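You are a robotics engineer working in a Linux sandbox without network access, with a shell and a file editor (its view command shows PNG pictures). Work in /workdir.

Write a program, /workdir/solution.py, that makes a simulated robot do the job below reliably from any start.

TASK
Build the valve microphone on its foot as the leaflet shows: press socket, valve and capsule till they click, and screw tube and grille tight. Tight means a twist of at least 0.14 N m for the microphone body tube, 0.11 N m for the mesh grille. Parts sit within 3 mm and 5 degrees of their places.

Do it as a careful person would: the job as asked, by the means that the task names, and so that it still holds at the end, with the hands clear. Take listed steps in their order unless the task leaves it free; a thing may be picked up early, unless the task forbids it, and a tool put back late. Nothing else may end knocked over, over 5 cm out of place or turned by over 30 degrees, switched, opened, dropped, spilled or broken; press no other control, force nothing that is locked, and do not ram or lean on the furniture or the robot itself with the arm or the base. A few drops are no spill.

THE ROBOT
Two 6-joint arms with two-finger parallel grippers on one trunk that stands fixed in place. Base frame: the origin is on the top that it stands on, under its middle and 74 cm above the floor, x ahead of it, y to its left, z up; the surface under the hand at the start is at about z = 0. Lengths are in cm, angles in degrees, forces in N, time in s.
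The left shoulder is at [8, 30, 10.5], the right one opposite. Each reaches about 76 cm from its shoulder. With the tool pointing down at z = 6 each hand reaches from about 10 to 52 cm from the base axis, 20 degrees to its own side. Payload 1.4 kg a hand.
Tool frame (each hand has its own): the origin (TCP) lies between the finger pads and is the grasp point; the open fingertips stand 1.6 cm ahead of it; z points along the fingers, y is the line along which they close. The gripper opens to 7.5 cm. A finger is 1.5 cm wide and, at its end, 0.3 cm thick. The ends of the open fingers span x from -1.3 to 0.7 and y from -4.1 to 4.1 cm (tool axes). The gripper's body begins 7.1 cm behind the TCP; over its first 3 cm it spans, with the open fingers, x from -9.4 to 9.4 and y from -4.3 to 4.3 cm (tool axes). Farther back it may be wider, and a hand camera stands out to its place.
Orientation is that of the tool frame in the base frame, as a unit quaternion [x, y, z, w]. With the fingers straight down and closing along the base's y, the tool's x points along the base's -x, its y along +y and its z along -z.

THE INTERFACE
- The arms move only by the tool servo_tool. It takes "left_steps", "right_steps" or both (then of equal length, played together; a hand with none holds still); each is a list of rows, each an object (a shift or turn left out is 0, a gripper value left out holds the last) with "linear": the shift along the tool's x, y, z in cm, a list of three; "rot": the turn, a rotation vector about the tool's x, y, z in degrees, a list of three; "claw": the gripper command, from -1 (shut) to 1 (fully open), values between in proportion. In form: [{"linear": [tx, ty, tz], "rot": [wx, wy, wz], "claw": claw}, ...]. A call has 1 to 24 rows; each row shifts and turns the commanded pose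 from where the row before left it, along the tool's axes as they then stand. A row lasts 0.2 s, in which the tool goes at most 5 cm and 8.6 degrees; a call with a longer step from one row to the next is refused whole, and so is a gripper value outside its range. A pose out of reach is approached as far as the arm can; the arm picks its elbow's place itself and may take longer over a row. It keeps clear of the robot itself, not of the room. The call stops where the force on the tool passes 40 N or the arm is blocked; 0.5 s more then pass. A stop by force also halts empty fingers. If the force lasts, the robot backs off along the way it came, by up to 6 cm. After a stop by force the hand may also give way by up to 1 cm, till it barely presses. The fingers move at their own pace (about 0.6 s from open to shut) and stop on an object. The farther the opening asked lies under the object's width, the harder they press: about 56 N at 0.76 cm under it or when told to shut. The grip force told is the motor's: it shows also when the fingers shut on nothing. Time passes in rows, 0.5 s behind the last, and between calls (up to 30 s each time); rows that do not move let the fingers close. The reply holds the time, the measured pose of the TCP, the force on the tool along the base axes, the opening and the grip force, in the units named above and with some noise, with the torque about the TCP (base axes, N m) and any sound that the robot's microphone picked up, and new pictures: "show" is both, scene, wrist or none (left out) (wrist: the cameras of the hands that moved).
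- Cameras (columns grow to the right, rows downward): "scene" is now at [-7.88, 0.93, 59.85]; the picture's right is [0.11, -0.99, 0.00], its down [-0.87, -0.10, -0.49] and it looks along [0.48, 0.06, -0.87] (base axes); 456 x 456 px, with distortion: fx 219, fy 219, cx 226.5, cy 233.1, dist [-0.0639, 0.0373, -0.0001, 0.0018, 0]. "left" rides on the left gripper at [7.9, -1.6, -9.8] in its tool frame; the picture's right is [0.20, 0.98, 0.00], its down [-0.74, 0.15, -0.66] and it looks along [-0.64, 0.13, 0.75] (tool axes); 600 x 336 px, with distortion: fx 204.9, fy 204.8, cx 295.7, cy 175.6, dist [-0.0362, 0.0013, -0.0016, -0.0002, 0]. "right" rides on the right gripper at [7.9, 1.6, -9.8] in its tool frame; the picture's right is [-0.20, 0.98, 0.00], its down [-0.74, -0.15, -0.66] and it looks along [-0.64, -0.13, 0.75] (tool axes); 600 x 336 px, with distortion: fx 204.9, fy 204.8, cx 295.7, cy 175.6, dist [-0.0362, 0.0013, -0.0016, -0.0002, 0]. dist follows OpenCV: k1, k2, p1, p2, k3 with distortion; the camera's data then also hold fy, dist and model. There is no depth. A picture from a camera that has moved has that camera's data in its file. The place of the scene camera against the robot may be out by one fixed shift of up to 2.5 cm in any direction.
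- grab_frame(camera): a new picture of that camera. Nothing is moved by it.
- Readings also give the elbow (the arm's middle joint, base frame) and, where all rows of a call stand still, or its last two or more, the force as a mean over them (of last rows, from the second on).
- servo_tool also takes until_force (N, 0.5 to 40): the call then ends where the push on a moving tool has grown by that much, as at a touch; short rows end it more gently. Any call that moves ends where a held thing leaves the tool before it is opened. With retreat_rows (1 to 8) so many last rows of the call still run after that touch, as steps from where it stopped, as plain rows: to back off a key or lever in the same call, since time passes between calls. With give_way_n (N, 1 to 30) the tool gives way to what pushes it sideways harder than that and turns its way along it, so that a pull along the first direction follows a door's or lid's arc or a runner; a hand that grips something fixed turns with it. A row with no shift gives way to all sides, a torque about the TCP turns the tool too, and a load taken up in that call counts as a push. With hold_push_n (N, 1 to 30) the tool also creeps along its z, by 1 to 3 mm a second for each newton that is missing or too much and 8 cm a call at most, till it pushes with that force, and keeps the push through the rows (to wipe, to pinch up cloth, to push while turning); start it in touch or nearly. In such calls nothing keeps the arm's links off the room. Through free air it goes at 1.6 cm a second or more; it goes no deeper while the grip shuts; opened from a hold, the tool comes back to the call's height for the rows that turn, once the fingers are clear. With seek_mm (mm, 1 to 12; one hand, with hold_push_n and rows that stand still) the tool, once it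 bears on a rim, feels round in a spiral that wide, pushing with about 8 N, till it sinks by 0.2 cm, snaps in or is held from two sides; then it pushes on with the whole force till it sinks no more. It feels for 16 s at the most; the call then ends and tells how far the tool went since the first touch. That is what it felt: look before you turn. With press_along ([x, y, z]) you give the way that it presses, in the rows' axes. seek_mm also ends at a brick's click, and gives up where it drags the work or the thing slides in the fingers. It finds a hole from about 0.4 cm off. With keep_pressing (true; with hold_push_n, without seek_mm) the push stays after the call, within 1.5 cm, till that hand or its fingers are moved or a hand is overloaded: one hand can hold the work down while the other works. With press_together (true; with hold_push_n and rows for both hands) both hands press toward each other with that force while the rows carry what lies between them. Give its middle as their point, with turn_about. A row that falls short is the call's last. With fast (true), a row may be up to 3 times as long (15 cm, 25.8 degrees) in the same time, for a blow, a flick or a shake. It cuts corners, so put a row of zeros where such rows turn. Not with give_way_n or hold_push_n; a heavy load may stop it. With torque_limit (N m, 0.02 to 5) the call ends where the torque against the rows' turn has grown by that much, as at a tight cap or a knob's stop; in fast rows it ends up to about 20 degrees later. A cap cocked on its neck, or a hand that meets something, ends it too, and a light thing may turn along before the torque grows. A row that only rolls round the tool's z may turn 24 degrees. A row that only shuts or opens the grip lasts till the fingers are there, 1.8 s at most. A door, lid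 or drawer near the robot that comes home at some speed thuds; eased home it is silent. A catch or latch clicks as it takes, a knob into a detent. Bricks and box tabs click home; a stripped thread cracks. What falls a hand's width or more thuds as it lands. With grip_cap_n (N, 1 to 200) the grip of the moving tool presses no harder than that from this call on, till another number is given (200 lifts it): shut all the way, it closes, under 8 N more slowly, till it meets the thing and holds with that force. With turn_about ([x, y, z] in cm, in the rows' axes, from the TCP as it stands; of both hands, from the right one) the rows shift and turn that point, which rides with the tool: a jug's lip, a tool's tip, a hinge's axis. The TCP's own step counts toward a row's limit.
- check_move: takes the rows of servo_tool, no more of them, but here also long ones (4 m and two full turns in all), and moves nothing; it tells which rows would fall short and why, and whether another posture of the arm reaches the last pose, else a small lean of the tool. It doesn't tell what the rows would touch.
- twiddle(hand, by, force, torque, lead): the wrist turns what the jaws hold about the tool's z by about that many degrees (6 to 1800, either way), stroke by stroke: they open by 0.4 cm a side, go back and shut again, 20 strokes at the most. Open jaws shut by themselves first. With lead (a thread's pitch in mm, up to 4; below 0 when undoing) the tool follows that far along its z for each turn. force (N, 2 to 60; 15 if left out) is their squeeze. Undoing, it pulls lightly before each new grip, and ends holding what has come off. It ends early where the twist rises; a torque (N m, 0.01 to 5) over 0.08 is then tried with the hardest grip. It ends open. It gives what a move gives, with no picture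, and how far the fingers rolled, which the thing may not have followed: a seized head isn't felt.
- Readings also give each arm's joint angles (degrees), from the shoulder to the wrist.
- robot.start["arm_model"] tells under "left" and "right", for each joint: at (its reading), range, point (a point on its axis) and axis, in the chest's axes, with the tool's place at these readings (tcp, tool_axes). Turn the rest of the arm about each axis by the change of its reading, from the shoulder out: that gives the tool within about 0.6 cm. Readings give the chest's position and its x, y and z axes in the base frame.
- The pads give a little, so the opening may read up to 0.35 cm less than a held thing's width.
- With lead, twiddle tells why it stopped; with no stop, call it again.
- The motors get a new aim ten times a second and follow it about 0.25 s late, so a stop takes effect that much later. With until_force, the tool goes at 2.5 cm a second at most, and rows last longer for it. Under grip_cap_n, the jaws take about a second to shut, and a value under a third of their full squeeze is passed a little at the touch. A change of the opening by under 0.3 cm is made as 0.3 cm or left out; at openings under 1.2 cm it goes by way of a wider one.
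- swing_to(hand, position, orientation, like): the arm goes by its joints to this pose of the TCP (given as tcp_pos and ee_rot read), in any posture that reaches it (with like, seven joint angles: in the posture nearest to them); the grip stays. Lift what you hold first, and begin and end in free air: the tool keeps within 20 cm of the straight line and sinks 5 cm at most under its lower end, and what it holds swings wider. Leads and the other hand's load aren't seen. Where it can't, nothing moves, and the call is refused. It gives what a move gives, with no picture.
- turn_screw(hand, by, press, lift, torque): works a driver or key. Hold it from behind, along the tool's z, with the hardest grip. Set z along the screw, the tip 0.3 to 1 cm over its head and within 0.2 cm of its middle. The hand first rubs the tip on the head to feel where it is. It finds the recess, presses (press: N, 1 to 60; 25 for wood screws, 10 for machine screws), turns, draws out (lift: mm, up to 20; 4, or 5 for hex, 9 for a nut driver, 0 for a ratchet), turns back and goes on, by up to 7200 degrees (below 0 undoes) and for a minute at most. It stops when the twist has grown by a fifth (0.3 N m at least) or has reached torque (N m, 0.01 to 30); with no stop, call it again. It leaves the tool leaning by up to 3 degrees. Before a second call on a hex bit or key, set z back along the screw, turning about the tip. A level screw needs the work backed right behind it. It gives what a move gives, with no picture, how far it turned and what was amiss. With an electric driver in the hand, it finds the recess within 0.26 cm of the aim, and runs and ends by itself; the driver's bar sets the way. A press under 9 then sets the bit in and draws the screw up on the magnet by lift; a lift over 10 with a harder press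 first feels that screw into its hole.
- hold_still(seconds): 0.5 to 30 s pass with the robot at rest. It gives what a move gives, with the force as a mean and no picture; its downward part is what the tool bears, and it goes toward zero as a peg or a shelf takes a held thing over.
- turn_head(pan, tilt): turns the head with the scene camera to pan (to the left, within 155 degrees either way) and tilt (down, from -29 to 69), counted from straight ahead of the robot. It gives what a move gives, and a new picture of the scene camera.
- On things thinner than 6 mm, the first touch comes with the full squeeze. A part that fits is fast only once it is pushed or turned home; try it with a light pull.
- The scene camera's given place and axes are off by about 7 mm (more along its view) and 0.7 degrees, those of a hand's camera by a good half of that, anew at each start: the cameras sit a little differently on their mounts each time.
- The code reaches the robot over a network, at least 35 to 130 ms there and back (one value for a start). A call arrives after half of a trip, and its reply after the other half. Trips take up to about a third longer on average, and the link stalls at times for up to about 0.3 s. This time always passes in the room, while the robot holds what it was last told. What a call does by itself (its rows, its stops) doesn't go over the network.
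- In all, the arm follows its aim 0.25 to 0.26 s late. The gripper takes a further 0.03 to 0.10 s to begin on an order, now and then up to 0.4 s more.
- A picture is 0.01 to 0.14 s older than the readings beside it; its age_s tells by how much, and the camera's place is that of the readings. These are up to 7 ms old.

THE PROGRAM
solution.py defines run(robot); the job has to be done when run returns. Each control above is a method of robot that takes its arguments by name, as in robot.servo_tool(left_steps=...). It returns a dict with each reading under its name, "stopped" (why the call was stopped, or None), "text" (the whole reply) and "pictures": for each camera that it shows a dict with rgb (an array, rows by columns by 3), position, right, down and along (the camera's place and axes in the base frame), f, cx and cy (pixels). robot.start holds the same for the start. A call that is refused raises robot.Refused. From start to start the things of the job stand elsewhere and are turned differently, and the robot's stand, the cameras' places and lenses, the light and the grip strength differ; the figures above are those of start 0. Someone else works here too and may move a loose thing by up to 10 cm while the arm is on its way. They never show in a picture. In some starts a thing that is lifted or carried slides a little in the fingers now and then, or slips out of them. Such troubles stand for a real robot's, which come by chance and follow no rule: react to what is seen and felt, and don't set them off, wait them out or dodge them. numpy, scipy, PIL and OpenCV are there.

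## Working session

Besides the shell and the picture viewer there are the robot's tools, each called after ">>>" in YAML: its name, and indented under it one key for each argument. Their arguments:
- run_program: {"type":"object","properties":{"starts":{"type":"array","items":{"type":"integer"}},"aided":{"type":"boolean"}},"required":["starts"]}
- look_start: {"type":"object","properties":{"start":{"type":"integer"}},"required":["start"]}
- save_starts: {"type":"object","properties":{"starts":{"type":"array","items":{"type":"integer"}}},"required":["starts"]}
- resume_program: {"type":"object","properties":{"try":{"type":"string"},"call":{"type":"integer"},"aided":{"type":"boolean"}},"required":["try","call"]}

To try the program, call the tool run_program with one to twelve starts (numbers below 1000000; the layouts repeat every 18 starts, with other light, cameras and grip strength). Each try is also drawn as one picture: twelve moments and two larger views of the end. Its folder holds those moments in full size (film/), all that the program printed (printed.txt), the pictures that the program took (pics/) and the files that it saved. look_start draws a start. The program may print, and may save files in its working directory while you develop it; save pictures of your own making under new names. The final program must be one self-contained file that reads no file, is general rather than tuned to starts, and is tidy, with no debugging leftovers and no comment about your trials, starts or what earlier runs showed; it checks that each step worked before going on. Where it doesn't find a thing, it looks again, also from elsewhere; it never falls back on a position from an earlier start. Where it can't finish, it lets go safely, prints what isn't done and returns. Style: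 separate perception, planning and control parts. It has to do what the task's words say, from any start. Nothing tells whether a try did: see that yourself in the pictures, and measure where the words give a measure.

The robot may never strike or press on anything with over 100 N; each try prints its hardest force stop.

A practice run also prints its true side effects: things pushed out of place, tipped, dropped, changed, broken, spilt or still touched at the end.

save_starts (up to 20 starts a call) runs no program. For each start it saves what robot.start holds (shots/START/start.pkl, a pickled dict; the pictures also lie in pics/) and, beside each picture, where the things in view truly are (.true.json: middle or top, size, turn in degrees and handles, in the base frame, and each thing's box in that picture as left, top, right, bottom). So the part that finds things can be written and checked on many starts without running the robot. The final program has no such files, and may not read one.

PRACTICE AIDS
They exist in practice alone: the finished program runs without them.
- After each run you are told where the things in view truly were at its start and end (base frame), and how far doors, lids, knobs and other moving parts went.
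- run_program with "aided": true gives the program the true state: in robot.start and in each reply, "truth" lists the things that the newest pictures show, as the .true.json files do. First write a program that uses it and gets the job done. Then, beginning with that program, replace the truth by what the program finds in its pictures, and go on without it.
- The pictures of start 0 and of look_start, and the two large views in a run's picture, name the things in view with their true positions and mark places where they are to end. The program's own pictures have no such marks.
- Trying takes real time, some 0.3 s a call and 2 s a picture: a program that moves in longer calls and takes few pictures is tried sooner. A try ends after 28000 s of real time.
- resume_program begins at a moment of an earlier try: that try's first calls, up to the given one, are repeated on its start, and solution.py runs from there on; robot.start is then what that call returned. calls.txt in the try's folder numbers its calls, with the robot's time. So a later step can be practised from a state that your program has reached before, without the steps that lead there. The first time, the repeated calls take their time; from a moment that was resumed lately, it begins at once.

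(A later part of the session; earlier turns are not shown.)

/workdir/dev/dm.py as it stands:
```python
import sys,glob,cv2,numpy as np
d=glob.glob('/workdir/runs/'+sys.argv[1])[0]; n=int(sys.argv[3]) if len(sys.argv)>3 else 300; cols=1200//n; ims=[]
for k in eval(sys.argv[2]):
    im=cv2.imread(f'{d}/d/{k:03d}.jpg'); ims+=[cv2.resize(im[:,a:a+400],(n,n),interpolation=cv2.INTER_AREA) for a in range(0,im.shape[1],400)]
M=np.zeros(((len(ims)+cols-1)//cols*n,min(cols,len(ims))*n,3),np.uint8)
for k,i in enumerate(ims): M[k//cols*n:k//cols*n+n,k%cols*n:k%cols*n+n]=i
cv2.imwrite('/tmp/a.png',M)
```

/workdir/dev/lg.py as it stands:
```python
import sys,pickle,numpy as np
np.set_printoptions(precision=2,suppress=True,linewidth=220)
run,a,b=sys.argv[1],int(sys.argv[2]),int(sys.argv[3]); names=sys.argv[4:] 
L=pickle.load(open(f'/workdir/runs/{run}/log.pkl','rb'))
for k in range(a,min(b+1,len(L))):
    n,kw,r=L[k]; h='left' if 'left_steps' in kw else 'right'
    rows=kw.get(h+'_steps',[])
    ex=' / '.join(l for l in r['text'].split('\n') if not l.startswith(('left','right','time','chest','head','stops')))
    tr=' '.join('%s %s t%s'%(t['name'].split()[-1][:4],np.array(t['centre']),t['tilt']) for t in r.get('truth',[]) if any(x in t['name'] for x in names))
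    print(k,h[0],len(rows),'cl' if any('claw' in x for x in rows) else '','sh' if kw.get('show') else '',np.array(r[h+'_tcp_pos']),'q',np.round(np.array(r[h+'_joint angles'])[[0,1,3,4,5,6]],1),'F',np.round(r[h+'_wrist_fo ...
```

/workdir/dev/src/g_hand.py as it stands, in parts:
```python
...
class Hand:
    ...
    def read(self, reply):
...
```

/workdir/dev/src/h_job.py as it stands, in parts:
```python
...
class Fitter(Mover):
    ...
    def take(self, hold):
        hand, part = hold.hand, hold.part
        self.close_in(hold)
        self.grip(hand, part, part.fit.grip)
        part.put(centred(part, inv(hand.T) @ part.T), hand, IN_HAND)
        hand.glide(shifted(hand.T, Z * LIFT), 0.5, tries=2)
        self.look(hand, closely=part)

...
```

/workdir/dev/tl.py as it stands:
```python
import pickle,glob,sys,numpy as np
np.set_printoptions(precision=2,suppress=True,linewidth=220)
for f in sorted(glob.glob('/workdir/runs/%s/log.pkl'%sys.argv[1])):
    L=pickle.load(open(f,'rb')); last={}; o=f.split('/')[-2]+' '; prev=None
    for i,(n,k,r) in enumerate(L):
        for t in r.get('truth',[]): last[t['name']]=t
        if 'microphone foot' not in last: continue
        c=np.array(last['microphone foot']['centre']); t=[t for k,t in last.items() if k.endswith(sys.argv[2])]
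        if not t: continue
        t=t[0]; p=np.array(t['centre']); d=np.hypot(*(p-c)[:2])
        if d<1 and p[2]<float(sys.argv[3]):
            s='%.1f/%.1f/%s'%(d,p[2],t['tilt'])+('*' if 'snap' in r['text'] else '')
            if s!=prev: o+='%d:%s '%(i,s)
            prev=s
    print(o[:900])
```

View /tmp/a.png

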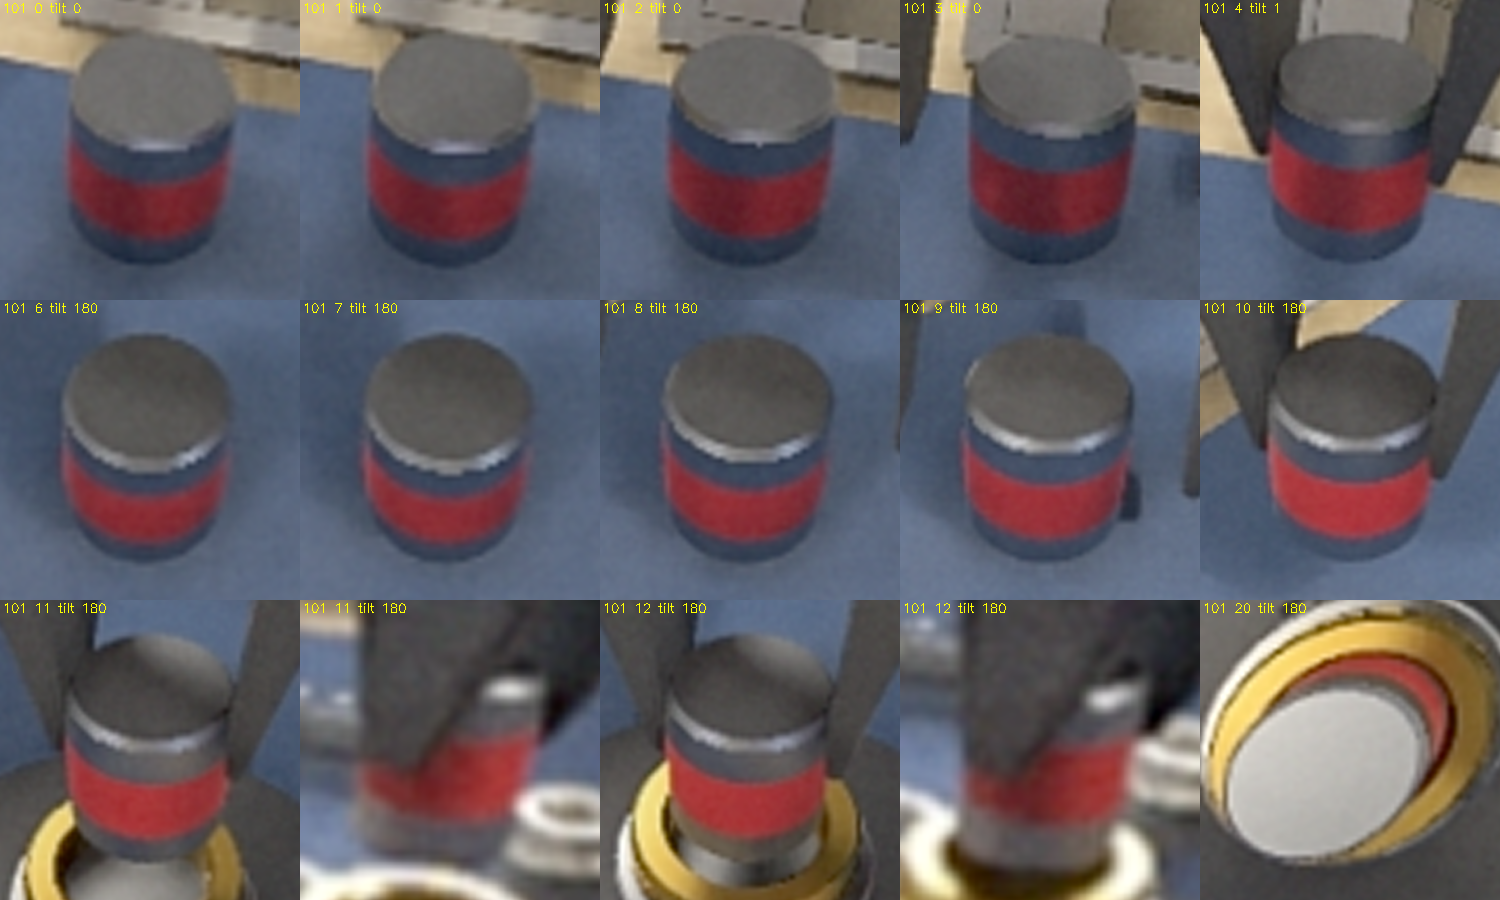

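```bash
cd /workdir/dev && sed -n '/DROP tube/,/screw tube/p' ../runs/035_start98/steps.txt | cut -c1-175 | grep -v "> watch\|> line_up" | head -90
```

```text
 297  602.1 DROP tube [32.71 12.5  20.89] axis [0.09 0.02 1.  ]
 299  605.0 TROUBLE tube dropped
 301  607.3 > find tube
 304  617.1   look 69 r foo .89/.50|cap .76/.54 tub  0s
 304  617.1 < find  err [-0.01 -0.05 -0.05] tilt 90/90 on foot [17.69  2.36 89.62] cpu 2
 304  617.1 > take tube
 304  617.1 > close_in tube right score -0.6 pitch 72 open 6.66
 308  626.0   look 70 r tub .95/.74|gri .45/.53|cap .87/.42 tub err [ 0.01  0.03 -0.07] tilt 90/90 1s
 309  627.4   look 71 r tub .96/.73|gri .45/.54|cap .86/.45 tub err [ 0.    0.03 -0.08] tilt 90/90 0s
 311  630.4   look 72 r tub .82/.72|cap .87/.55 tub err [ 0.    0.03 -0.08] tilt 90/90 0s
 316  635.8   look 73 r tub .78/.73|cap .79/.53 tub err [ 0.01  0.03 -0.08] tilt 90/90 0s
 316  635.8 < close_in  err [ 0.01  0.03 -0.08] tilt 90/90 on foot [17.61  2.36 89.83] cpu 2
 319  640.2   look 74 r tub* .79/.74|cap .80/.50 tub err [-0.04  0.04  0.01] tilt 90/90 1s
 319  640.2 < take  err [-0.04  0.04  0.01] tilt 90/90 on foot [17.79  4.46 90.  ] cpu 2
 319  640.2 > carry tube
 322  652.6 < carry  err [-0.17 -0.14 -0.  ] tilt 0/0 on foot [ 0.08 13.54  0.21] cpu 1
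 322  652.6 > insert tube
 325  665.7 < watch  err [-0.2  -0.11  0.02] tilt 0/0 on foot [ 0.23 13.26  0.1 ] cpu 1
 326  666.4   look 75 rl foo .80/.52|tub* .68/.69|foa .88/.75|gri .45/.51|cap .50/.54 tub err [ 0.03 -0.03  0.03] tilt 0/0 1s
 328  669.3   look 76 rl foo .85/.53|tub* .68/.69|foa .91/.76|gri .48/.51|cap .50/.54 tub err [ 0.14 -0.01 -0.06] tilt 0/1 1s
 328  669.3 < line_up  err [ 0.14 -0.01 -0.06] tilt 0/1 on foot [ 0.12 12.06  0.08] cpu 2
 330  671.8   look 77 rl foo .83/.52|tub* .70/.70|foa .86/.76|gri .52/.52|cap .50/.57 tub err [ 0.22 -0.03 -0.06] tilt 1/1 1s
 333  677.6   look 78 rl foo .81/.52|tub* .61/.66|foa .86/.76|gri .53/.53|cap .49/.57 tub err [ 0.16  0.   -0.  ] tilt 1/1 1s
 333  677.6 < line_up  err [ 0.16  0.   -0.  ] tilt 1/1 on foot [0.08 7.3  0.73] cpu 2
 335  680.3   look 79 rl foo .82/.52|tub* .60/.65|foa .86/.76|gri .52/.52|cap .49/.54 tub err [ 0.13 -0.01  0.  ] tilt 1/1 1s
 352  707.3   look 80 rl foo .73/.37|tub* .07/.39|foa .87/.76|gri .51/.49|cap .58/.56 tub err [ 0.44 -0.02 -0.24] tilt 13/13 2s
 369  734.8   look 81 rl foo .63/.38|tub* .51/.61|foa .87/.75|gri .55/.52|cap .54/.55 tub err [ 0.33  0.08 -0.12] tilt 9/10 1s
 386  760.5   look 82 rl foo .72/.49|tub* .43/.25|foa .84/.75|gri .54/.50|cap .50/.57 tub err [ 0.11  0.12 -0.01] tilt 19/19 2s
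 403  788.9   look 83 rl foo .68/.50|tub* .56/.56|foa .87/.75|gri .49/.51|cap .52/.57 tub err [ 0.02  0.11 -0.01] tilt 13/15 1s
 420  815.5   look 84 rl foo .68/.50|tub* .60/.64|foa .87/.75|gri .51/.51|cap .50/.56 tub err [ 0.09  0.03 -0.03] tilt 11/11 1s
 437  842.4   look 85 rl foo .73/.50|tub* .64/.66|foa .87/.75|gri .52/.51|cap .48/.56 tub err [ 0.05  0.12 -0.01] tilt 11/11 1s
 453  868.1 TROUBLE tube the tube cannot be lined up
 453  868.1 > carry tube
 459  887.2 < carry  err [0.05 0.07 0.23] tilt 3/39 on foot [ 0.84 11.55  3.11] cpu 1
 459  887.2 > insert tube
 460  891.7 < watch  err [0.06 0.11 0.19] tilt 3/39 on foot [ 0.8  11.51  3.06] cpu 0
 461  892.5   look 86 rl foo .85/.50|tub* -.31/.12|gri .69/.53 tub err [ 0.06  0.03 -0.23] tilt 42/39 1s CHANGED tube [ 0.   -0.09 -0.42] err [ 0.06  0.03 -0.23] tilt 42/39
 461  892.5 TROUBLE tube the right hand cannot reach
 461  892.5 > lay_down tube
 461  892.5 > carry tube
 465  909.3 < carry  err [-0.23 -0.   -0.11] tilt 1/2 on foot [15.78  2.51  0.99] cpu 0
 466  910.1   look 87 r tub* .88/.32|cap .78/.55 tub err [-0.13  0.09 -0.11] tilt 1/2 0s
 471  915.4   look 88 r tub* .87/.31|cap .86/.52 tub err [-0.12  0.14 -0.08] tilt 0/2 0s
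 475  919.8 > let_go tube
 478  924.1   look 89 r tub .49/.58|gri .61/.49|cap .69/.52 tub err [-0.01  0.11 -0.04] tilt 0/0 0s
 478  924.1 < let_go  err [-0.01  0.11 -0.04] tilt 0/0 on foot [15.74 -0.02  0.24] cpu 0
 478  924.1 < lay_down  err [-0.01  0.11 -0.04] tilt 0/0 on foot [15.74 -0.02  0.24] cpu 1
 478  924.1 > take tube
 478  924.1 > close_in tube right score -0.3 pitch 40 open 6.66
 483  938.0   look 90 r tub .64/.63|foa .81/.75 tub err [ 0.05  0.09 -0.06] tilt 0/0 1s
 485  940.4   look 91 r tub .61/.62|foa .79/.75 tub err [ 0.07  0.07 -0.06] tilt 0/0 0s
 490  946.1   look 92 r tub .56/.62|foa .81/.75 tub err [ 0.07  0.06 -0.06] tilt 0/0 0s
 495  951.4   look 93 r tub .60/.65|foa .84/.77 tub err [ 0.07  0.07 -0.07] tilt 0/0 0s
 497  953.7 < close_in  err [ 0.07  0.07 -0.07] tilt 0/0 on foot [15.91 -0.06  0.33] cpu 2
 501  958.9   look 94 r tub* .65/.68|foa .81/.76 tub err [-0.    0.08  0.01] tilt 1/1 1s
 501  958.9 < take  err [-0.    0.08  0.01] tilt 1/1 on foot [15.97  2.31  0.58] cpu 3
 501  958.9 > carry tube
 503  966.0 < carry  err [ 0.15 -0.06  0.05] tilt 1/1 on foot [ 0.37 13.27  0.35] cpu 1
 503  966.0 > insert tube
 504  971.0 < watch  err [0.16 0.03 0.05] tilt 1/1 on foot [ 0.36 13.27  0.35] cpu 0
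 505  971.8   look 95 rl foo .88/.52|tub* .56/.61|cap .62/.66 tub err [-0.01  0.02 -0.  ] tilt 1/1 1s
 511  979.6   look 96 rl foo .89/.53|tub* .69/.63|cap .60/.65 tub err [-0.05  0.07 -0.09] tilt 0/0 1s
 511  979.6 < line_up  err [-0.05  0.07 -0.09] tilt 0/0 on foot [ 0.16 11.93  0.56] cpu 2
 513  982.1   look 97 rl foo .88/.52|tub* .66/.62|cap .58/.64 tub err [-0.    0.08 -0.06] tilt 1/1 1s
 519  990.5   look 98 rl foo .85/.55|tub* .57/.61|cap .63/.66 tub err [-0.03  0.11 -0.02] tilt 0/0 1s
 519  990.5 < line_up  err [-0.03  0.11 -0.02] tilt 0/0 on foot [0.11 7.42 0.42] cpu 2
 521  993.0   look 99 rl foo .87/.55|tub* .55/.62|cap .59/.64 tub err [-0.08  0.13 -0.04] tilt 0/0 1s
 530 1007.2   look 100 rl foo .95/.52|tub* .48/.59|cap .58/.64 tub err [-0.03  0.09 -0.04] tilt 0/0 1s
 530 1007.2 < line_up  err [-0.03  0.09 -0.04] tilt 0/0 on foot [0.02 4.4  0.49] cpu 2
 532 1010.4   bear 0.50 3N [0.46 3.98 0.79] 
 533 1011.5   bear 0.19 3N [0.49 3.95 0.84] 
 535 1013.7   look 101 rl foo .94/.53|tub* .72/.59|cap .59/.64 tub err [-0.05  0.12 -0.06] tilt 1/1 1s
 535 1013.7 TROUBLE tube the tube has not gone in
 535 1013.7 > insert tube
 535 1013.7 < watch  err [-0.05  0.12 -0.06] tilt 1/1 on foot [0.41 4.09 0.73] cpu 0
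 536 1015.0   look 102 rl foo .93/.53|tub* .70/.59|cap .61/.66 tub err [-0.06  0.11 -0.06] tilt 1/1 1s
 553 1039.6   look 103 rl foo .94/.51|tub* .54/.60|cap .59/.65 tub err [-0.    0.13  0.01] tilt 1/1 1s
 569 1062.3   look 104 rl foo .96/.52|tub* .64/.58|cap .55/.62 tub err [-0.09  0.07  0.02] tilt 0/0 0s
 569 1062.3 < line_up  err [-0.09  0.07  0.02] tilt 0/0 on foot [0.12 4.27 0.72] cpu 2
 571 1065.4   bear 0.43 3N [0.32 3.67 0.6 ] 
 573 1067.5   look 105 rl foo .94/.54|tub* .61/.58|cap .53/.62 tub err [-0.03  0.07 -0.06] tilt 0/0 1s
 573 1067.5 > let_go tube
 576 1072.7   look 106 rl foo .96/.55|tub .69/.59|cap .57/.59 tub err [-0.01  0.06 -0.05] tilt 0/0 1s
 576 1072.7 < let_go  err [-0.01  0.06 -0.05] tilt 0/0 on foot [0.04 3.8  0.33] cpu 1
 576 1072.7 < insert  err [-0.01  0.06 -0.05] tilt 0/0 on foot [0.04 3.8  0.33] cpu 4
 576 1072.7 > screw tube
```

```bash
cd /workdir/dev && export OMP_NUM_THREADS=1 && python lg.py 035_start98 333 354 tube foot | cut -c1-230; python dm.py 035_start98 "[78,79,80,81]" 350
```

```text
333 l 1  sh [16.66  8.66 18.18] q [ 74.5 -24.9 114.4  62.4 115.   38.2] F [ 0. -2.  2.] w 3.36 0.0 foot [30.8 12.9  3.2] t0 tube [30.8 12.9 13.6] t1 
334 r 3   [30.44 13.54 15.07] q [ 47.6  15.1 109.4  -9.8  42.4 -19.1] F [-2. -2.  2.] w 4.58 49.9 foot [30.8 12.9  3.2] t0 tube [30.8 12.9 13.4] t1 
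335 l 1  sh [16.65  8.67 18.16] q [ 74.5 -24.9 114.4  62.4 115.   38.2] F [-0. -1.  1.] w 3.36 0.0 foot [30.8 12.9  3.2] t0 tube [30.8 12.9 13.4] t1 
336 r 6   [30.1  14.28 14.44] q [ 47.9  16.8 111.9 -17.9  40.4 -18.3] F [-0.  1.  3.] w 4.58 49.7 foot [30.8 12.9  3.2] t0 tube [30.4 13.7 12.8] t4 
337 r 5   [30.25 14.18 14.31] q [ 47.8  16.9 112.1 -18.3  40.6 -18.2] F [-2.  1.  5.] w 4.58 50.3 foot [30.8 12.9  3.2] t0 tube [30.4 13.8 12.8] t5 
338 r 5   [30.33 14.16 14.3 ] q [ 47.7  16.9 112.2 -18.3  40.7 -18.3] F [-1.  3.  4.] w 4.58 49.8 foot [30.8 12.9  3.2] t0 tube [30.4 13.8 12.8] t5 
339 r 5   [30.33 14.16 14.29] q [ 47.7  16.9 112.2 -18.4  40.6 -18.4] F [-2.  3.  4.] w 4.58 49.6 foot [30.8 12.9  3.2] t0 tube [30.4 13.8 12.8] t5 
340 r 5   [30.37 14.13 14.26] q [ 47.6  16.9 112.2 -18.4  40.5 -18.4] F [-3.  2.  5.] w 4.58 50.2 foot [30.8 12.9  3.2] t0 tube [30.4 13.7 12.8] t5 
341 r 5   [30.37 14.16 14.22] q [ 47.6  17.  112.2 -18.6  40.4 -18.4] F [-3.  2.  5.] w 4.58 50.0 foot [30.8 12.9  3.2] t0 tube [30.4 13.8 12.7] t5 
342 r 5   [30.35 14.26 14.  ] q [ 47.6  17.5 112.2 -19.2  39.9 -18.4] F [-3.  2.  5.] w 4.58 50.4 foot [30.8 12.9  3.2] t0 tube [30.4 13.9 12.6] t6 
343 r 5   [30.43 14.26 13.73] q [ 47.5  18.  112.2 -19.5  39.7 -18.4] F [-4.  2.  6.] w 4.58 50.0 foot [30.8 12.9  3.2] t0 tube [30.4 13.9 12.3] t7 
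344 r 5   [30.48 13.9  13.72] q [ 47.1  17.5 113.1 -20.   39.4 -18.4] F [-1.  6.  4.] w 4.58 49.7 foot [30.8 12.9  3.2] t0 tube [30.5 13.7 12.2] t10 
345 r 5   [30.5  13.81 13.61] q [ 46.9  17.6 113.5 -21.   39.  -18.4] F [-4.  4.  6.] w 4.58 49.6 foot [30.8 12.9  3.2] t0 tube [30.5 13.6 12.2] t11 
346 r 5   [30.57 13.77 13.56] q [ 46.8  17.7 113.7 -21.3  38.8 -18.4] F [-4.  3.  8.] w 4.58 50.1 foot [30.8 12.8  3.2] t0 tube [30.5 13.5 12.2] t11 
347 r 5   [30.61 13.64 13.56] q [ 46.5  17.7 113.7 -21.3  38.4 -18.4] F [-4.  4.  7.] w 4.58 50.4 foot [30.8 12.8  3.2] t0 tube [30.6 13.4 12.2] t12 
348 r 5   [30.64 13.55 13.56] q [ 46.3  17.8 113.7 -21.3  37.9 -18.3] F [-4.  2.  5.] w 4.58 50.5 foot [30.8 12.8  3.2] t0 tube [30.6 13.3 12.2] t12 
349 r 5   [30.65 13.54 13.55] q [ 46.3  17.8 113.7 -21.3  37.8 -18.4] F [-2.  3.  5.] w 4.58 49.9 foot [30.8 12.8  3.2] t0 tube [30.7 13.3 12.1] t12 
350 r 5   [30.66 13.53 13.55] q [ 46.2  17.8 113.7 -21.3  37.7 -18.4] F [-4.  2.  6.] w 4.58 49.6 foot [30.8 12.8  3.2] t0 tube [30.7 13.3 12.1] t12 
351 r 5   [30.68 13.51 13.54] q [ 46.2  17.9 113.7 -21.5  37.5 -18.3] F [-3.  3.  7.] w 4.58 50.0 foot [30.8 12.8  3.2] t0 tube [30.7 13.3 12.1] t13 
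352 l 1  sh [16.63  8.73 18.07] q [ 74.5 -25.  114.7  62.3 114.9  38.2] F [ 1. -1.  1.] w 3.36 0.1 foot [30.8 12.8  3.2] t0 tube [30.7 13.3 12.1] t13 
353 r 7   [30.51 14.3  13.88] q [ 48.4  19.2 101.7   2.2  41.1 -29.1] F [-4.  1.  3.] w 4.58 50.5 foot [30.9 12.8  3.2] t0 tube [30.5 14.  12.5] t5 
354 r 4   [30.46 14.28 13.73] q [ 48.4  19.3 101.5   3.   41.1 -29.7] F [-2.  2.  5.] w 4.58 49.7 foot [30.9 12.8  3.2] t0 tube [30.5 14.  12.4] t6 
```

View /tmp/a.png

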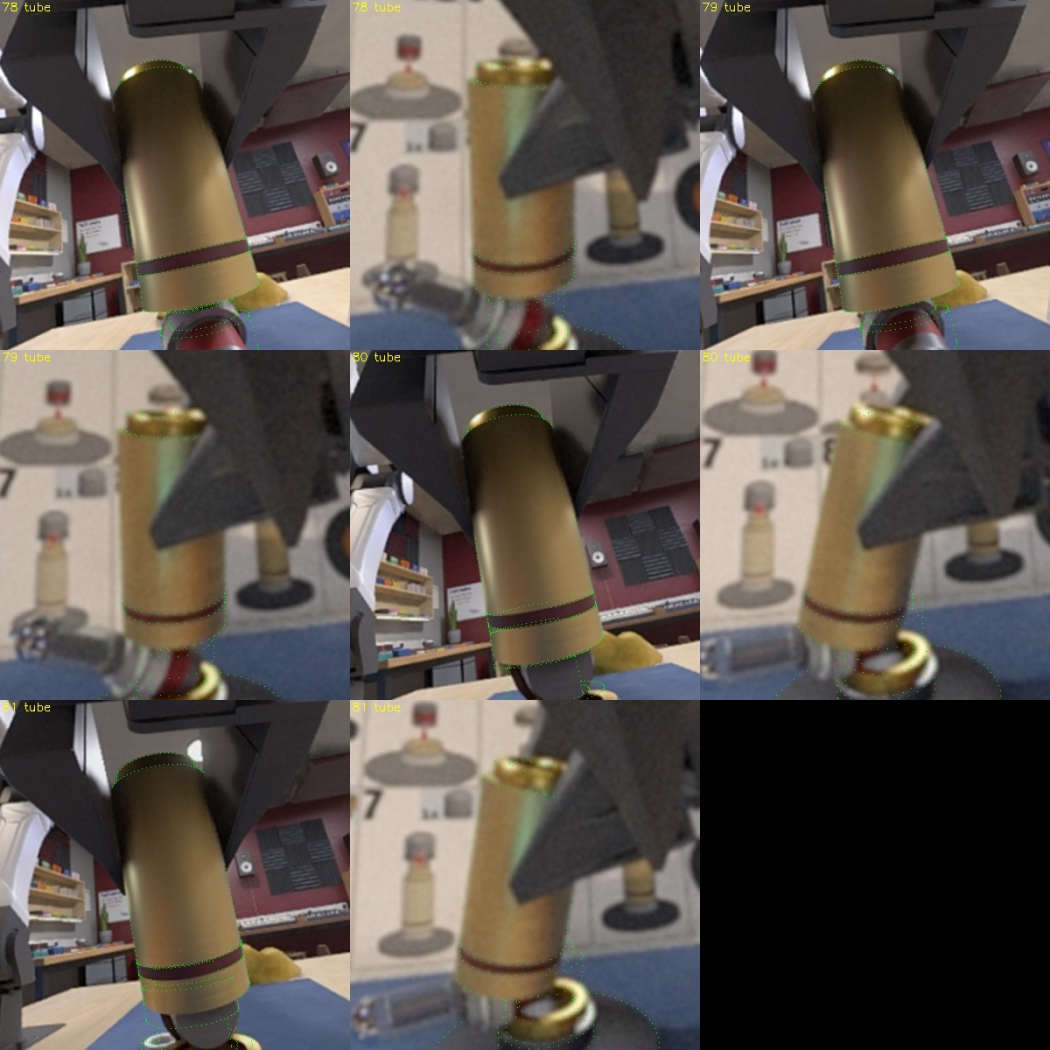

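```bash
cd /workdir/dev && export OMP_NUM_THREADS=1 && cat > dr.py <<'E'
from lib import *
for d in sorted(glob.glob('/workdir/runs/0[23]*')):
    if not os.path.exists(d+'/steps.txt') or '035_' in d: continue
    L=open(d+'/steps.txt').read().split('\n'); ev=[]
    for i,l in enumerate(L):
        if 'left the tool' in l or 'slipped out' in l:
            prev=[x for x in L[:i] if ' > ' in x][-1]; take=[x for x in L[:i] if '< take' in x]
            ev.append('%s [%s] take at %s'%(' '.join(l.split()[:4]),' '.join(prev.split()),take[-1].split()[1] if take else ''))
    print(d[14:],ev)
E
python dr.py; cat sl.py | head -30
```

```text
025_start0 []
025_start10 []
026_start1 []
026_start15 []
026_start2 []
026_start3 []
026_start6 ['244 432.3 TROUBLE tube [221 390.9 > close_in tube right score -0.6 pitch -64 open 6.66] take at 347.4']
026_start8 []
030_start36 []
030_start37 []
030_start39 []
030_start40 []
030_start41 []
030_start43 []
030_start46 []
030_start47 []
030_start48 []
030_start50 []
030_start51 []
030_start53 []
031_start54 []
031_start58 []
031_start59 []
031_start61 []
031_start62 ['45 121.5 TROUBLE transformer [44 118.4 > carry transformer] take at 118.4']
031_start63 []
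031_start64 []
031_start69 []
032_start54 []
032_start58 []
032_start59 []
032_start61 []
032_start62 ['44 126.2 TROUBLE transformer [43 124.0 > carry transformer] take at 124.0']
032_start65 ['550 949.7 TROUBLE capsule [548 947.4 > carry capsule] take at 947.4']
032_start66 []
032_start69 []
034_start73 []
034_start74 []
034_start75 []
034_start78 []
034_start81 ['625 1145.3 TROUBLE grille [624 1141.2 > carry grille] take at 1141.2']
034_start82 []
034_start85 []
034_start86 []
034_start88 []
034_start89 []
"""true place of held parts in the tool's axes, call by call: shows real slides"""
exec(open('lib.py').read())
for d in sorted(glob.glob('/workdir/runs/'+sys.argv[1])):
    if not os.path.exists(d+'/rec'): continue
    L=pickle.load(open(d+'/log.pkl','rb')); tb=true_board([t for l in L for t in l[2].get('truth',[]) if 'board' in t['name']])
    prev=None
    for f in sorted(glob.glob(d+'/rec/*.pkl')):
        j,s,c,t=unpickle(f); p=next((p for p in j.scene.parts.values() if p.held),None)
        if p is None or t[p.name] is None: prev=None; continue
        m=apply(inv(p.bearer.T),apply(j.scene.board@inv(tb),t[p.name]['centre'])); e=apply(p.local,Z*p.solid.length/2)
        ref=prev if prev is not None else e
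        if norm(m-ref)>.35: print(d[-11:],f[-7:-4],p.name,'first' if prev is None else '','true change',m-ref,'down in tool',-p.bearer.T[2,:3],'tilt',t[p.name]['tilt'],'%.0f'%angle_between(p.T[:3,2],Z),'w',p.bearer.width)
        prev=m
```

```bash
cd /workdir/dev && sed -n '/DROP transformer/,/DROP socket/p' ../runs/035_start106/steps.txt | cut -c1-185 | grep -v "> watch\|> line_up" | head -70; python tl.py 035_start106 transformer 30 | cut -c1-600
```

```text
  40  115.5 DROP transformer [30.37  3.11  8.17] axis [-0.01  0.01  1.  ]
  42  121.1 TROUBLE transformer dropped
  44  123.6 > find transformer
  48  136.1   look 5 l foo .92/.55|tub .56/.26|val .78/.39 tra  1s
  48  136.1 < find  err [-1.15 -1.47 -1.  ] tilt 6/0 on foot [0.07 3.11 5.98] cpu 3
  48  136.1 > press_home transformer
  48  136.1 > close_in transformer left score -0.4 pitch -0 open 1.0
  52  147.2   look 6 l foo .88/.48|foa .90/.80|cap .86/.69|tra -.24/.23 tra err [ 0.78 -0.94 -1.57] tilt 11/0 1s CHANGED transformer [ 1.93  0.53 -0.57] err [ 0.78 -0.94 -1.57] tilt 11/
  52  147.2 TROUBLE transformer the transformer is not where it was
  52  147.2 > take transformer
  52  147.2 > close_in transformer right score -0.4 pitch 16 open 4.5600000000000005
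  60  170.7   look 7 r foo .74/.53|tub .76/.60|gri .74/.61|tra .14/.14|val .76/.39 tra err [ 2.24 -0.05 -2.27] tilt 8/0 1s CHANGED transformer [ 1.46  0.89 -0.7 ] err [ 2.24 -0.05 -2.27
  60  170.7 TROUBLE transformer the transformer is not where it was
  60  170.7 > take transformer
  60  170.7 > close_in transformer right score -0.3 pitch 8 open 4.5600000000000005
  63  177.0   look 8 r foo .75/.55|tub .81/.56|soc .94/.68|tra -.30/.09|val .81/.44 tra err [ 1.01  0.89 -1.57] tilt 12/0 1s CHANGED transformer [-1.23  0.94  0.71] err [ 1.01  0.89 -1.
  63  177.0 TROUBLE transformer the transformer is not where it was
  63  177.0 > take transformer
  63  177.0 > close_in transformer left score -0.5 pitch 8 open 4.5600000000000005
  70  200.7   look 9 l foo .82/.56|cap .56/.63|tra -.34/.18|val .80/.52 tra  1s CHANGED transformer lost 
  70  200.7 TROUBLE transformer the transformer is not where it was
  70  200.7 > find transformer
  76  223.4   look 10 r foo .85/.49|tub .68/.57|foa .93/.81|cap .35/.46|val .69/.39 tra  0s
  82  241.4   look 11 l foo .93/.55|tub .89/.60|val .79/.43 tra  0s
  88  262.8   look 12 r foo .84/.53|tub .93/.61|foa .91/.80|gri .62/.61|soc 1.00/.67 tra  0s
  89  264.1   look 13 s foa .89/.80 tra  0s
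  95  289.9   look 14 l foo .85/.50|tub .87/.65|foa .90/.80|gri .60/.63|soc 1.00/.62|cap .52/.60|val .62/.43 tra  0s
  99  305.0   look 15 l foo .68/.57|tub .91/.62|gri .69/.57|soc .99/.61|cap .92/.68 tra  0s
 103  320.0   look 16 r foo .89/.63|tub .86/.65|foa .89/.78|gri .76/.59|soc 1.00/.66 tra  0s
 104  321.5   look 17 s foo .60/.60|foa .89/.80 tra  0s
 108  340.6   look 18 l foo .72/.54|tub .88/.61|foa .91/.80|gri .61/.64|soc 1.00/.51|val .86/.46 tra  0s
 108  340.6 TROUBLE transformer the transformer cannot be found
 108  340.6 > find transformer
 113  359.9   look 19 l foo .87/.57|tub .52/.61|val .66/.39 tra  0s
 115  366.4   look 20 l foo .75/.56|tub .90/.62|soc .98/.59|cap .90/.65 tra  0s
 119  382.6   look 21 l foo .81/.52|tub .92/.67|gri .67/.64|soc .99/.65|val .81/.47 tra  0s
 120  383.9   look 22 s foo .78/.62|foa .92/.81 tra  0s
 124  399.3   look 23 l foo .80/.57|tub .87/.64|gri .75/.60|soc .96/.59|cap .87/.63|val .82/.43 tra  0s
 126  405.6   look 24 l foo .72/.61|tub .74/.59|foa .89/.79|gri .68/.62|val .77/.36 tra  0s
 129  416.1   look 25 l foo .74/.54|tub .95/.60|foa .91/.81|gri .65/.59|soc 1.00/.55|cap .88/.65|val .85/.42 tra  0s
 130  417.5   look 26 s foo .59/.61|foa .89/.80 tra  0s
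 134  436.1   look 27 r foo .62/.63|foa .93/.76|gri .54/.58|soc .99/.67|cap .80/.63 tra  0s
 134  436.1 TROUBLE transformer the transformer cannot be found
 134  436.1 > find transformer
 136  441.6   look 28 r foo .72/.52|tub .98/.52|soc .98/.62|val .73/.46 tra  0s
 136  441.6 < find  err [ 1.32  1.14 -2.2 ] tilt 5/0 on foot [3.54 1.88 5.69] cpu 2
 136  441.6 > take transformer
 136  441.6 > close_in transformer right score -0.4 pitch 8 open 4.5600000000000005
 139  447.6   look 29 r foo .70/.53|soc .98/.70|tra .82/.34|val .80/.49 tra err [ 1.46  1.1  -1.7 ] tilt 10/0 1s
 143  452.2   look 30 r foo .69/.52|soc .97/.71|tra .85/.35|val .78/.46 tra err [ 1.33  1.09 -1.48] tilt 11/0 0s
 147  457.0   look 31 r foo .66/.50|soc .95/.70|tra .83/.32|val .70/.47 tra err [ 1.34  1.05 -1.23] tilt 10/0 0s
 152  462.6   look 32 r foo .64/.47|soc .95/.70|tra .80/.35|val .69/.41 tra err [ 1.38  1.07 -1.09] tilt 11/0 0s
 152  462.6 < close_in  err [ 1.38  1.07 -1.09] tilt 11/0 on foot [ 3.7   3.02 11.59] cpu 2
 153  464.9 TROUBLE transformer the fingers have not closed on the transformer as they should
 153  464.9 > take transformer
 153  464.9 > close_in transformer left score -0.5 pitch 8 open 4.5600000000000005
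 160  484.5   look 33 l foo .74/.47|soc .99/.71|cap .87/.71|tra -.54/.08|val .78/.48 tra  1s CHANGED transformer lost 
 160  484.5 TROUBLE transformer the transformer is not where it was
 162  487.5 > find transformer
 168  508.5   look 34 r foo .80/.50|tub .89/.52|cap .81/.62|val .82/.39 tra  0s
 168  508.5 < find  err [ 0.41  0.21 -0.35] tilt 2/72 on foot [0.22 3.21 2.  ] cpu 2
 168  508.5 > take socket
 168  508.5 > close_in socket left score -0.7 pitch -8 open 5.5
 173  526.2   look 35 l foo .89/.45|soc 1.00/.54|cap .71/.70 soc err [ 0.04  0.03 -0.01] tilt 0/0 1s
 175  528.9   look 36 l foo .85/.47|soc 1.00/.54 soc err [ 0.04  0.03 -0.01] tilt 0/0 0s
 177  531.6   look 37 l foo .83/.47|soc .99/.57 soc err [ 0.04  0.03 -0.01] tilt 0/0 0s
 181  536.0   look 38 l foo .82/.46|soc .98/.61 soc err [ 0.03  0.03 -0.01] tilt 0/0 0s
 181  536.0 < close_in  err [ 0.03  0.03 -0.01] tilt 0/0 on foot [23.95 -0.08  0.5 ] cpu 2
 184  540.5   look 39 l foo .87/.48|soc* .95/.61|val .74/.45 soc err [ 0.03  0.08 -0.03] tilt 1/0 0s
 184  540.5 < take  err [ 0.03  0.08 -0.03] tilt 1/0 on foot [23.77  2.58  0.94] cpu 2
035_start106 153:0.1/6.1/72 
```

```bash
cd /workdir/dev && sed -n '/DROP grille/,/insert grille/p' ../runs/035_start95/steps.txt | cut -c1-175 | grep -v "> watch\|> line_up\|< close_in\|let_go" | head -40; sed -n '/insert foam/,$p' ../runs/035_start95/steps.txt | cut -c1-175 | grep -v "> watch\|> line_up" | head -50
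```

```text
 872 1543.7 DROP grille [39.87 -9.92 14.56] axis [-0.01 -0.06  1.  ]
 874 1548.0 TROUBLE grille dropped
 876 1550.4 > find grille
 879 1558.1   look 145 r  gri  0s
 879 1558.1 < find  err [1.76 0.61 0.15] tilt 82/180 on foot [15.48  2.18 82.49] cpu 2
 879 1558.1 > inspect grille
 881 1564.2   look 146 r gri .06/.27 gri err [ 0.78 -0.29  0.16] tilt 166/180 1s CHANGED grille [-0.99 -0.9   0.01] err [ 0.78 -0.29  0.16] tilt 166/180
 881 1564.2 < inspect  err [ 0.78 -0.29  0.16] tilt 166/180 on foot [ 15.82   4.78 165.97] cpu 2
 881 1564.2 TROUBLE grille no hand can take it to its place
 881 1564.2 > inspect grille
 885 1584.2   look 147 l gri .44/.33 gri err [ 1.12 -0.28  0.22] tilt 162/180 1s
 885 1584.2 < inspect  err [ 1.12 -0.28  0.22] tilt 162/180 on foot [ 15.89   4.79 161.55] cpu 2
 885 1584.2 TROUBLE grille no hand can take it to its place
 885 1584.2 > inspect grille
 891 1609.9   look 148 r foo .88/.62|gri .47/.22 gri err [-0.03 -0.3   0.16] tilt 179/180 1s CHANGED grille [-1.15 -0.02 -0.06] err [-0.03 -0.3   0.16] tilt 179/180
 891 1609.9 < inspect  err [-0.03 -0.3   0.16] tilt 179/180 on foot [ 15.72   4.85 178.79] cpu 2
 891 1609.9 TROUBLE grille no hand can take it to its place
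 891 1609.9 > take grille
 891 1609.9 > close_in grille left score -0.8 pitch 136 open 6.66
 899 1639.3   look 149 l foo .92/.54|gri .53/.50 gri err [-0.04 -0.14 -0.02] tilt 180/180 1s
 904 1645.2   look 150 l foo .90/.52|gri .60/.49 gri err [-0.03 -0.14 -0.04] tilt 180/180 0s
 907 1649.2   look 151 l foo .94/.51|gri .67/.51 gri err [-0.03 -0.14 -0.09] tilt 178/180 0s
 912 1654.8   look 152 l foo .95/.50|gri .68/.67 gri err [-0.   -0.13 -0.17] tilt 178/180 0s
 920 1664.8   look 153 l foo .95/.53|gri* .95/.45 gri err [-0.09 -0.07  0.07] tilt 178/179 1s
 920 1664.8 < take  err [-0.09 -0.07  0.07] tilt 178/179 on foot [ 15.88   6.95 178.19] cpu 3
 920 1664.8 > lay_down grille
 920 1664.8 > carry grille
 923 1676.0 < carry  err [-0.08  0.   -0.  ] tilt 90/91 on foot [17.37  5.09 90.07] cpu 1
 924 1676.8   look 154 l gri* .68/.69 gri err [-0.01 -0.01  0.06] tilt 90/91 0s
 927 1680.4   look 155 l gri* .66/.68 gri err [ 0.06 -0.01  0.02] tilt 90/91 0s
 931 1686.5   look 156 l gri .58/.57 gri err [ 0.31 -0.08 -0.  ] tilt 90/91 0s
 931 1686.5 < lay_down  err [ 0.31 -0.08 -0.  ] tilt 90/91 on foot [17.6   2.23 90.12] cpu 1
 931 1686.5 > take grille
 931 1686.5 > close_in grille right score -0.4 pitch 56 open 6.66
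 937 1704.5   look 157 r foo .97/.54|gri .96/.52 gri err [ 0.09 -0.02  0.03] tilt 90/91 1s
 940 1708.2   look 158 r foo .97/.55|gri .97/.54 gri err [ 0.07 -0.01  0.04] tilt 90/91 0s
 943 1712.3   look 159 r foo .93/.51|gri .93/.52 gri err [ 0.1  -0.02  0.05] tilt 90/91 0s
 948 1717.8   look 160 r gri .97/.58 gri err [ 0.09 -0.03  0.06] tilt 90/91 0s
 951 1722.6   look 161 r foo .97/.53|gri* .97/.46 gri err [ 0.12 -0.04  0.09] tilt 91/92 0s
 951 1722.6 < take  err [ 0.12 -0.04  0.09] tilt 91/92 on foot [17.98  4.61 91.17] cpu 2
1238 2159.4 > insert foam
1239 2164.5 < watch  err [-3.92 -7.21 18.98] tilt 0/90 on foot [ 0.08 19.09  0.37] cpu 1
1240 2165.3   look 188 rl foo .70/.48|foa* -.35/.17 foa  1s CHANGED foam lost 
1240 2165.3 TROUBLE foam the foam is not where it was
1240 2165.3 > find foam
1245 2184.2   look 189 r foo .95/.50 foa  0s
1245 2184.2 < find  err [-0.19 -0.27  0.55] tilt 87/90 on foot [ 9.72  3.3  87.24] cpu 2
1245 2184.2 > take foam
1245 2184.2 > close_in foam left score -0.4 pitch -80 open 7.5
1250 2203.1   look 190 l foa .96/.76 foa err [0.06 0.   0.04] tilt 90/90 1s
1252 2205.7   look 191 l foa .96/.78 foa err [0.05 0.   0.01] tilt 90/90 0s
1255 2210.1   look 192 l foo .76/.51|foa .93/.76 foa err [0.08 0.01 0.  ] tilt 90/90 0s
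1260 2215.8   look 193 l foo .78/.47|foa .86/.75 foa err [ 0.09  0.   -0.  ] tilt 90/90 0s
1260 2215.8 < close_in  err [ 0.09  0.   -0.  ] tilt 90/90 on foot [10.05  2.9  90.5 ] cpu 2
1264 2222.7   look 194 l foo .81/.53|foa* .87/.79 foa err [0.05 0.01 0.03] tilt 91/90 1s
1264 2222.7 < take  err [0.05 0.01 0.03] tilt 91/90 on foot [10.02  5.35 91.25] cpu 3
1264 2222.7 > lay_down foam
1264 2222.7 > carry foam
1267 2232.0 < carry  err [ 0.06  0.03 -0.06] tilt 90/89 on foot [18.27  5.68 89.97] cpu 0
1268 2232.8   look 195 l foo .95/.53|foa* .90/.80 foa err [ 0.05 -0.02 -0.02] tilt 90/89 0s
1273 2238.4   look 196 l foo .97/.51|foa* .86/.78 foa err [ 0.06  0.01 -0.01] tilt 90/89 0s
1277 2242.9 > let_go foam
1280 2247.9   look 197 l foo .97/.58|foa .97/.81 foa err [ 0.04 -0.05  0.08] tilt 90/90 0s
1280 2247.9 < let_go  err [ 0.04 -0.05  0.08] tilt 90/90 on foot [17.52  2.78 90.06] cpu 0
1280 2247.9 < lay_down  err [ 0.04 -0.05  0.08] tilt 90/90 on foot [17.52  2.78 90.06] cpu 2
1280 2247.9 > take foam
1280 2247.9 > close_in foam right score -0.6 pitch 48 open 7.5
1289 2276.0   look 198 r foa .76/.73 foa err [ 0.05 -0.03  0.08] tilt 90/90 1s
1292 2279.6   look 199 r foa .83/.74 foa err [ 0.04 -0.03  0.08] tilt 90/90 0s
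1296 2284.7   look 200 r foa .76/.73 foa err [ 0.05 -0.03  0.08] tilt 90/90 0s
1299 2288.2   look 201 r foa .75/.72 foa err [ 0.05 -0.04  0.08] tilt 90/90 0s
1299 2288.2 < close_in  err [ 0.05 -0.04  0.08] tilt 90/90 on foot [17.48  2.77 90.19] cpu 2
1304 2295.1   look 202 r foa* .84/.64 foa err [ 0.06 -0.06  0.07] tilt 93/90 1s
1304 2295.1 < take  err [ 0.06 -0.06  0.07] tilt 93/90 on foot [17.52  5.27 92.54] cpu 3
1304 2295.1 > carry foam
1308 2308.0 < carry  err [ 0.18 -0.15 -0.09] tilt 3/2 on foot [ 0.52 17.61  2.37] cpu 1
1308 2308.0 > insert foam
1311 2319.3 < watch  err [ 0.16 -0.12 -0.12] tilt 3/2 on foot [ 0.46 17.68  2.22] cpu 1
1312 2320.1   look 203 rl foo .93/.64|foa* .47/.58 foa err [ 0.04 -0.02 -0.09] tilt 2/2 1s
1319 2329.0   look 204 rl foo .93/.64|foa* .48/.59 foa err [ 0.   -0.02 -0.08] tilt 1/1 1s
1319 2329.0 < line_up  err [ 0.   -0.02 -0.08] tilt 1/1 on foot [ 0.25 18.02  0.74] cpu 2
1321 2331.6   look 205 rl foo .90/.64|foa* .46/.58 foa err [-0.   -0.03 -0.05] tilt 2/2 1s
1324 2335.2   look 206 rl foo .93/.65|foa* .45/.57 foa err [ 0.11 -0.1  -0.09] tilt 0/0 1s
1324 2335.2 < line_up  err [ 0.11 -0.1  -0.09] tilt 0/0 on foot [ 0.21 17.31  0.26] cpu 2
1327 2341.2   bear 0.50 3N [ 0.19 15.08  0.46] stops so far: 2
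1328 2342.6   bear 0.50 3N [ 0.16 14.27  0.23] stops so far: 2
1329 2344.0   bear 0.47 3N [ 0.16 14.11  0.9 ] stops so far: 2
1330 2345.2   bear 0.31 3N [ 0.16 14.11  0.9 ] stops so far: 2
1332 2347.3   look 207 rl foo .93/.63|foa* -.38/.16 foa  1s CHANGED foam lost 
1332 2347.3 TROUBLE foam the foam is not where it was
```

```bash
cd /workdir/dev && export OMP_NUM_THREADS=1 && python lg.py 035_start95 1230 1240 foam | cut -c1-200; python lg.py 035_start95 1323 1333 foam | cut -c1-200;  sed -n '/look 207/,$p' ../runs/035_start95/steps.txt | cut -c1-175 | head -24; grep -c "" ../runs/035_start95/steps.txt; python dm.py 035_start95 "[187,188,206,207]" 300
```

```text
1230 r 6   [15.91 18.06  7.91] q [ 78.9  22.8  94.2  24.5  82.9 -35.3] F [ 1.  0. -3.] w 5.34 0.9 shie [17.  17.1  5.1] t16 
1231 r 2   [15.99 18.22  8.64] q [ 78.8  22.3  93.5  24.9  82.9 -35.3] F [ 1.  1. -2.] w 5.34 1.1 shie [17.1 17.3  5.9] t16 
1232 r 1  sh [15.99 18.23  8.66] q [ 78.8  22.3  93.5  24.9  82.9 -35.3] F [ 0.  2. -2.] w 5.34 0.2 shie [17.1 17.3  5.9] t16 
1233 r 8   [17.46 14.57  9.61] q [ 75.7  14.8 101.4  24.5  81.1 -37.4] F [0. 4. 1.] w 5.34 1.3 shie [18.4 13.7  6.9] t16 
1234 r 7   [19.4  15.63 15.96] q [ 73.5  14.8  88.3  34.1  82.4 -28.9] F [ 0. -1. -3.] w 5.34 1.4 shie [20.1 15.  13.2] t13 
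1235 r 2 cl  [19.39 15.61 15.97] q [ 73.5  14.8  88.3  34.2  82.4 -28.7] F [-1.  1. -1.] w 7.5 0.0 shie [35.7 17.7  4. ] t90 heard: thud
1236 r 2 cl  [19.4  15.61 15.99] q [ 73.5  14.8  88.2  34.2  82.4 -28.7] F [ 0.  2. -2.] w 5.41 0.1 shie [35.7 17.5  4. ] t90 
1237 r 11   [24.6  13.51 27.69] q [ 64.4  19.1  56.6  58.6  77.1 -23.3] F [-3. -5. -3.] w 5.41 0.1 shie [35.7 17.5  4. ] t90 
1238 r 8   [31.48 10.66 25.55] q [ 53.9  27.7  45.9  67.4  73.  -20.7] F [-5. -5. -6.] w 5.41 0.1 shie [35.7 17.5  4. ] t90 
1239 l 20   [33.07 22.81 19.41] q [  3.7 -13.6 104.3  61.9  64.8 -24.3] F [1. 1. 1.] w 6.62 0.0 shie [35.7 17.5  4. ] t90 
1240 l 1  sh [33.08 22.81 19.41] q [  3.7 -13.6 104.3  61.9  64.7 -24.5] F [1. 0. 2.] w 6.62 0.1 shie [35.7 17.5  4. ] t90 
1323 r 2   [31.17 11.12 22.3 ] q [ 49.5  21.9  66.   53.   54.  -38.4] F [-2. -1. -1.] w 5.22 1.2 shie [31.6 10.2 21.3] t0 
1324 l 1  sh [15.77  6.88 22.94] q [ 72.7 -11.2  90.9  77.7  99.1   2.3] F [1. 1. 2.] w 7.06 0.0 shie [31.5 10.2 21.3] t0 
1325 r 3   [31.15 11.08 21.66] q [ 49.6  22.2  66.6  53.   54.3 -38.4] F [-1. -2.  0.] w 5.22 1.4 shie [31.5 10.1 20.7] t0 
1326 r 6   [31.09 11.53 20.97] q [ 49.6  19.2  74.4  44.4  53.3 -37.8] F [3. 1. 4.] w 5.26 4.2 shie [31.5 10.6 20.1] t7 
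1327 r 6   [31.29 11.4  20.06] q [ 49.5  21.   72.8  46.7  53.7 -38.1] F [-4. -2.  1.] w 5.62 23.0 shie [31.6 10.6 19.3] t9 
1328 r 4   [31.35 11.39 19.24] q [ 49.5  21.   74.5  45.3  53.7 -38.2] F [3. 3. 6.] w 5.62 23.1 shie [31.6 10.6 18.5] t10 
1329 r 4   [31.34 11.33 19.16] q [ 49.4  20.   76.4  43.3  53.7 -38.2] F [3. 3. 7.] w 5.62 23.2 shie [31.5 10.6 18.4] t9 
1330 r 3   [31.33 11.34 19.12] q [ 49.5  20.1  76.5  43.4  53.7 -38.2] F [0. 0. 5.] w 5.62 23.2 shie [31.5 10.6 18.4] t9 
1331 r 4   [31.34 11.38 19.25] q [ 49.4  20.   76.4  43.2  53.6 -38.2] F [0. 2. 0.] w 5.62 22.6 shie [31.5 10.6 18.4] t9 
1332 l 1  sh [15.74  6.88 22.89] q [ 72.8 -11.2  91.   77.7  99.1   2.3] F [1. 0. 0.] w 7.06 0.1 shie [31.5 10.6 18.4] t9 
1333 r 3   [31.33 11.39 19.25] q [ 49.4  20.   76.4  43.2  53.6 -38.2] F [-0. -1. -2.] w 5.62 22.7 shie [31.5 10.6 18.4] t9 
1332 2347.3   look 207 rl foo .93/.63|foa* -.38/.16 foa  1s CHANGED foam lost 
1332 2347.3 TROUBLE foam the foam is not where it was
1334 2351.1 > find foam
1341 2377.1   look 208 r foo .95/.54 foa  0s
1341 2377.1 < find  err [ 0.08 -0.24 -0.63] tilt 6/9 on foot [ 0.12 13.89  6.41] cpu 4
1341 2377.1 > press_home foam
1341 2377.1 > close_in foam left score -1.1 pitch 16 open 1.0
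1347 2393.9   look 209 l foa .95/.76 foa err [ 0.11 -0.16 -0.11] tilt 8/9 0s
1352 2399.5   look 210 l foa .96/.78 foa err [ 0.09 -0.13 -0.08] tilt 9/9 0s
1357 2404.7   look 211 l foa .99/.76 foa err [ 0.09 -0.11 -0.06] tilt 9/9 0s
1362 2409.8   look 212 l foa .98/.73 foa err [ 0.09 -0.1  -0.05] tilt 9/9 0s
1366 2414.1 < close_in  err [-0.01 -0.1  -0.05] tilt 9/9 on foot [ 0.17 14.48  8.54] cpu 2
1383 2435.1   look 213 l foa .96/.78 foa err [ 0.02 -0.1  -0.04] tilt 1/0 0s
1383 2435.1 < press_home  err [ 0.02 -0.1  -0.04] tilt 1/0 on foot [ 0.06 13.66  0.49] cpu 2
537
```

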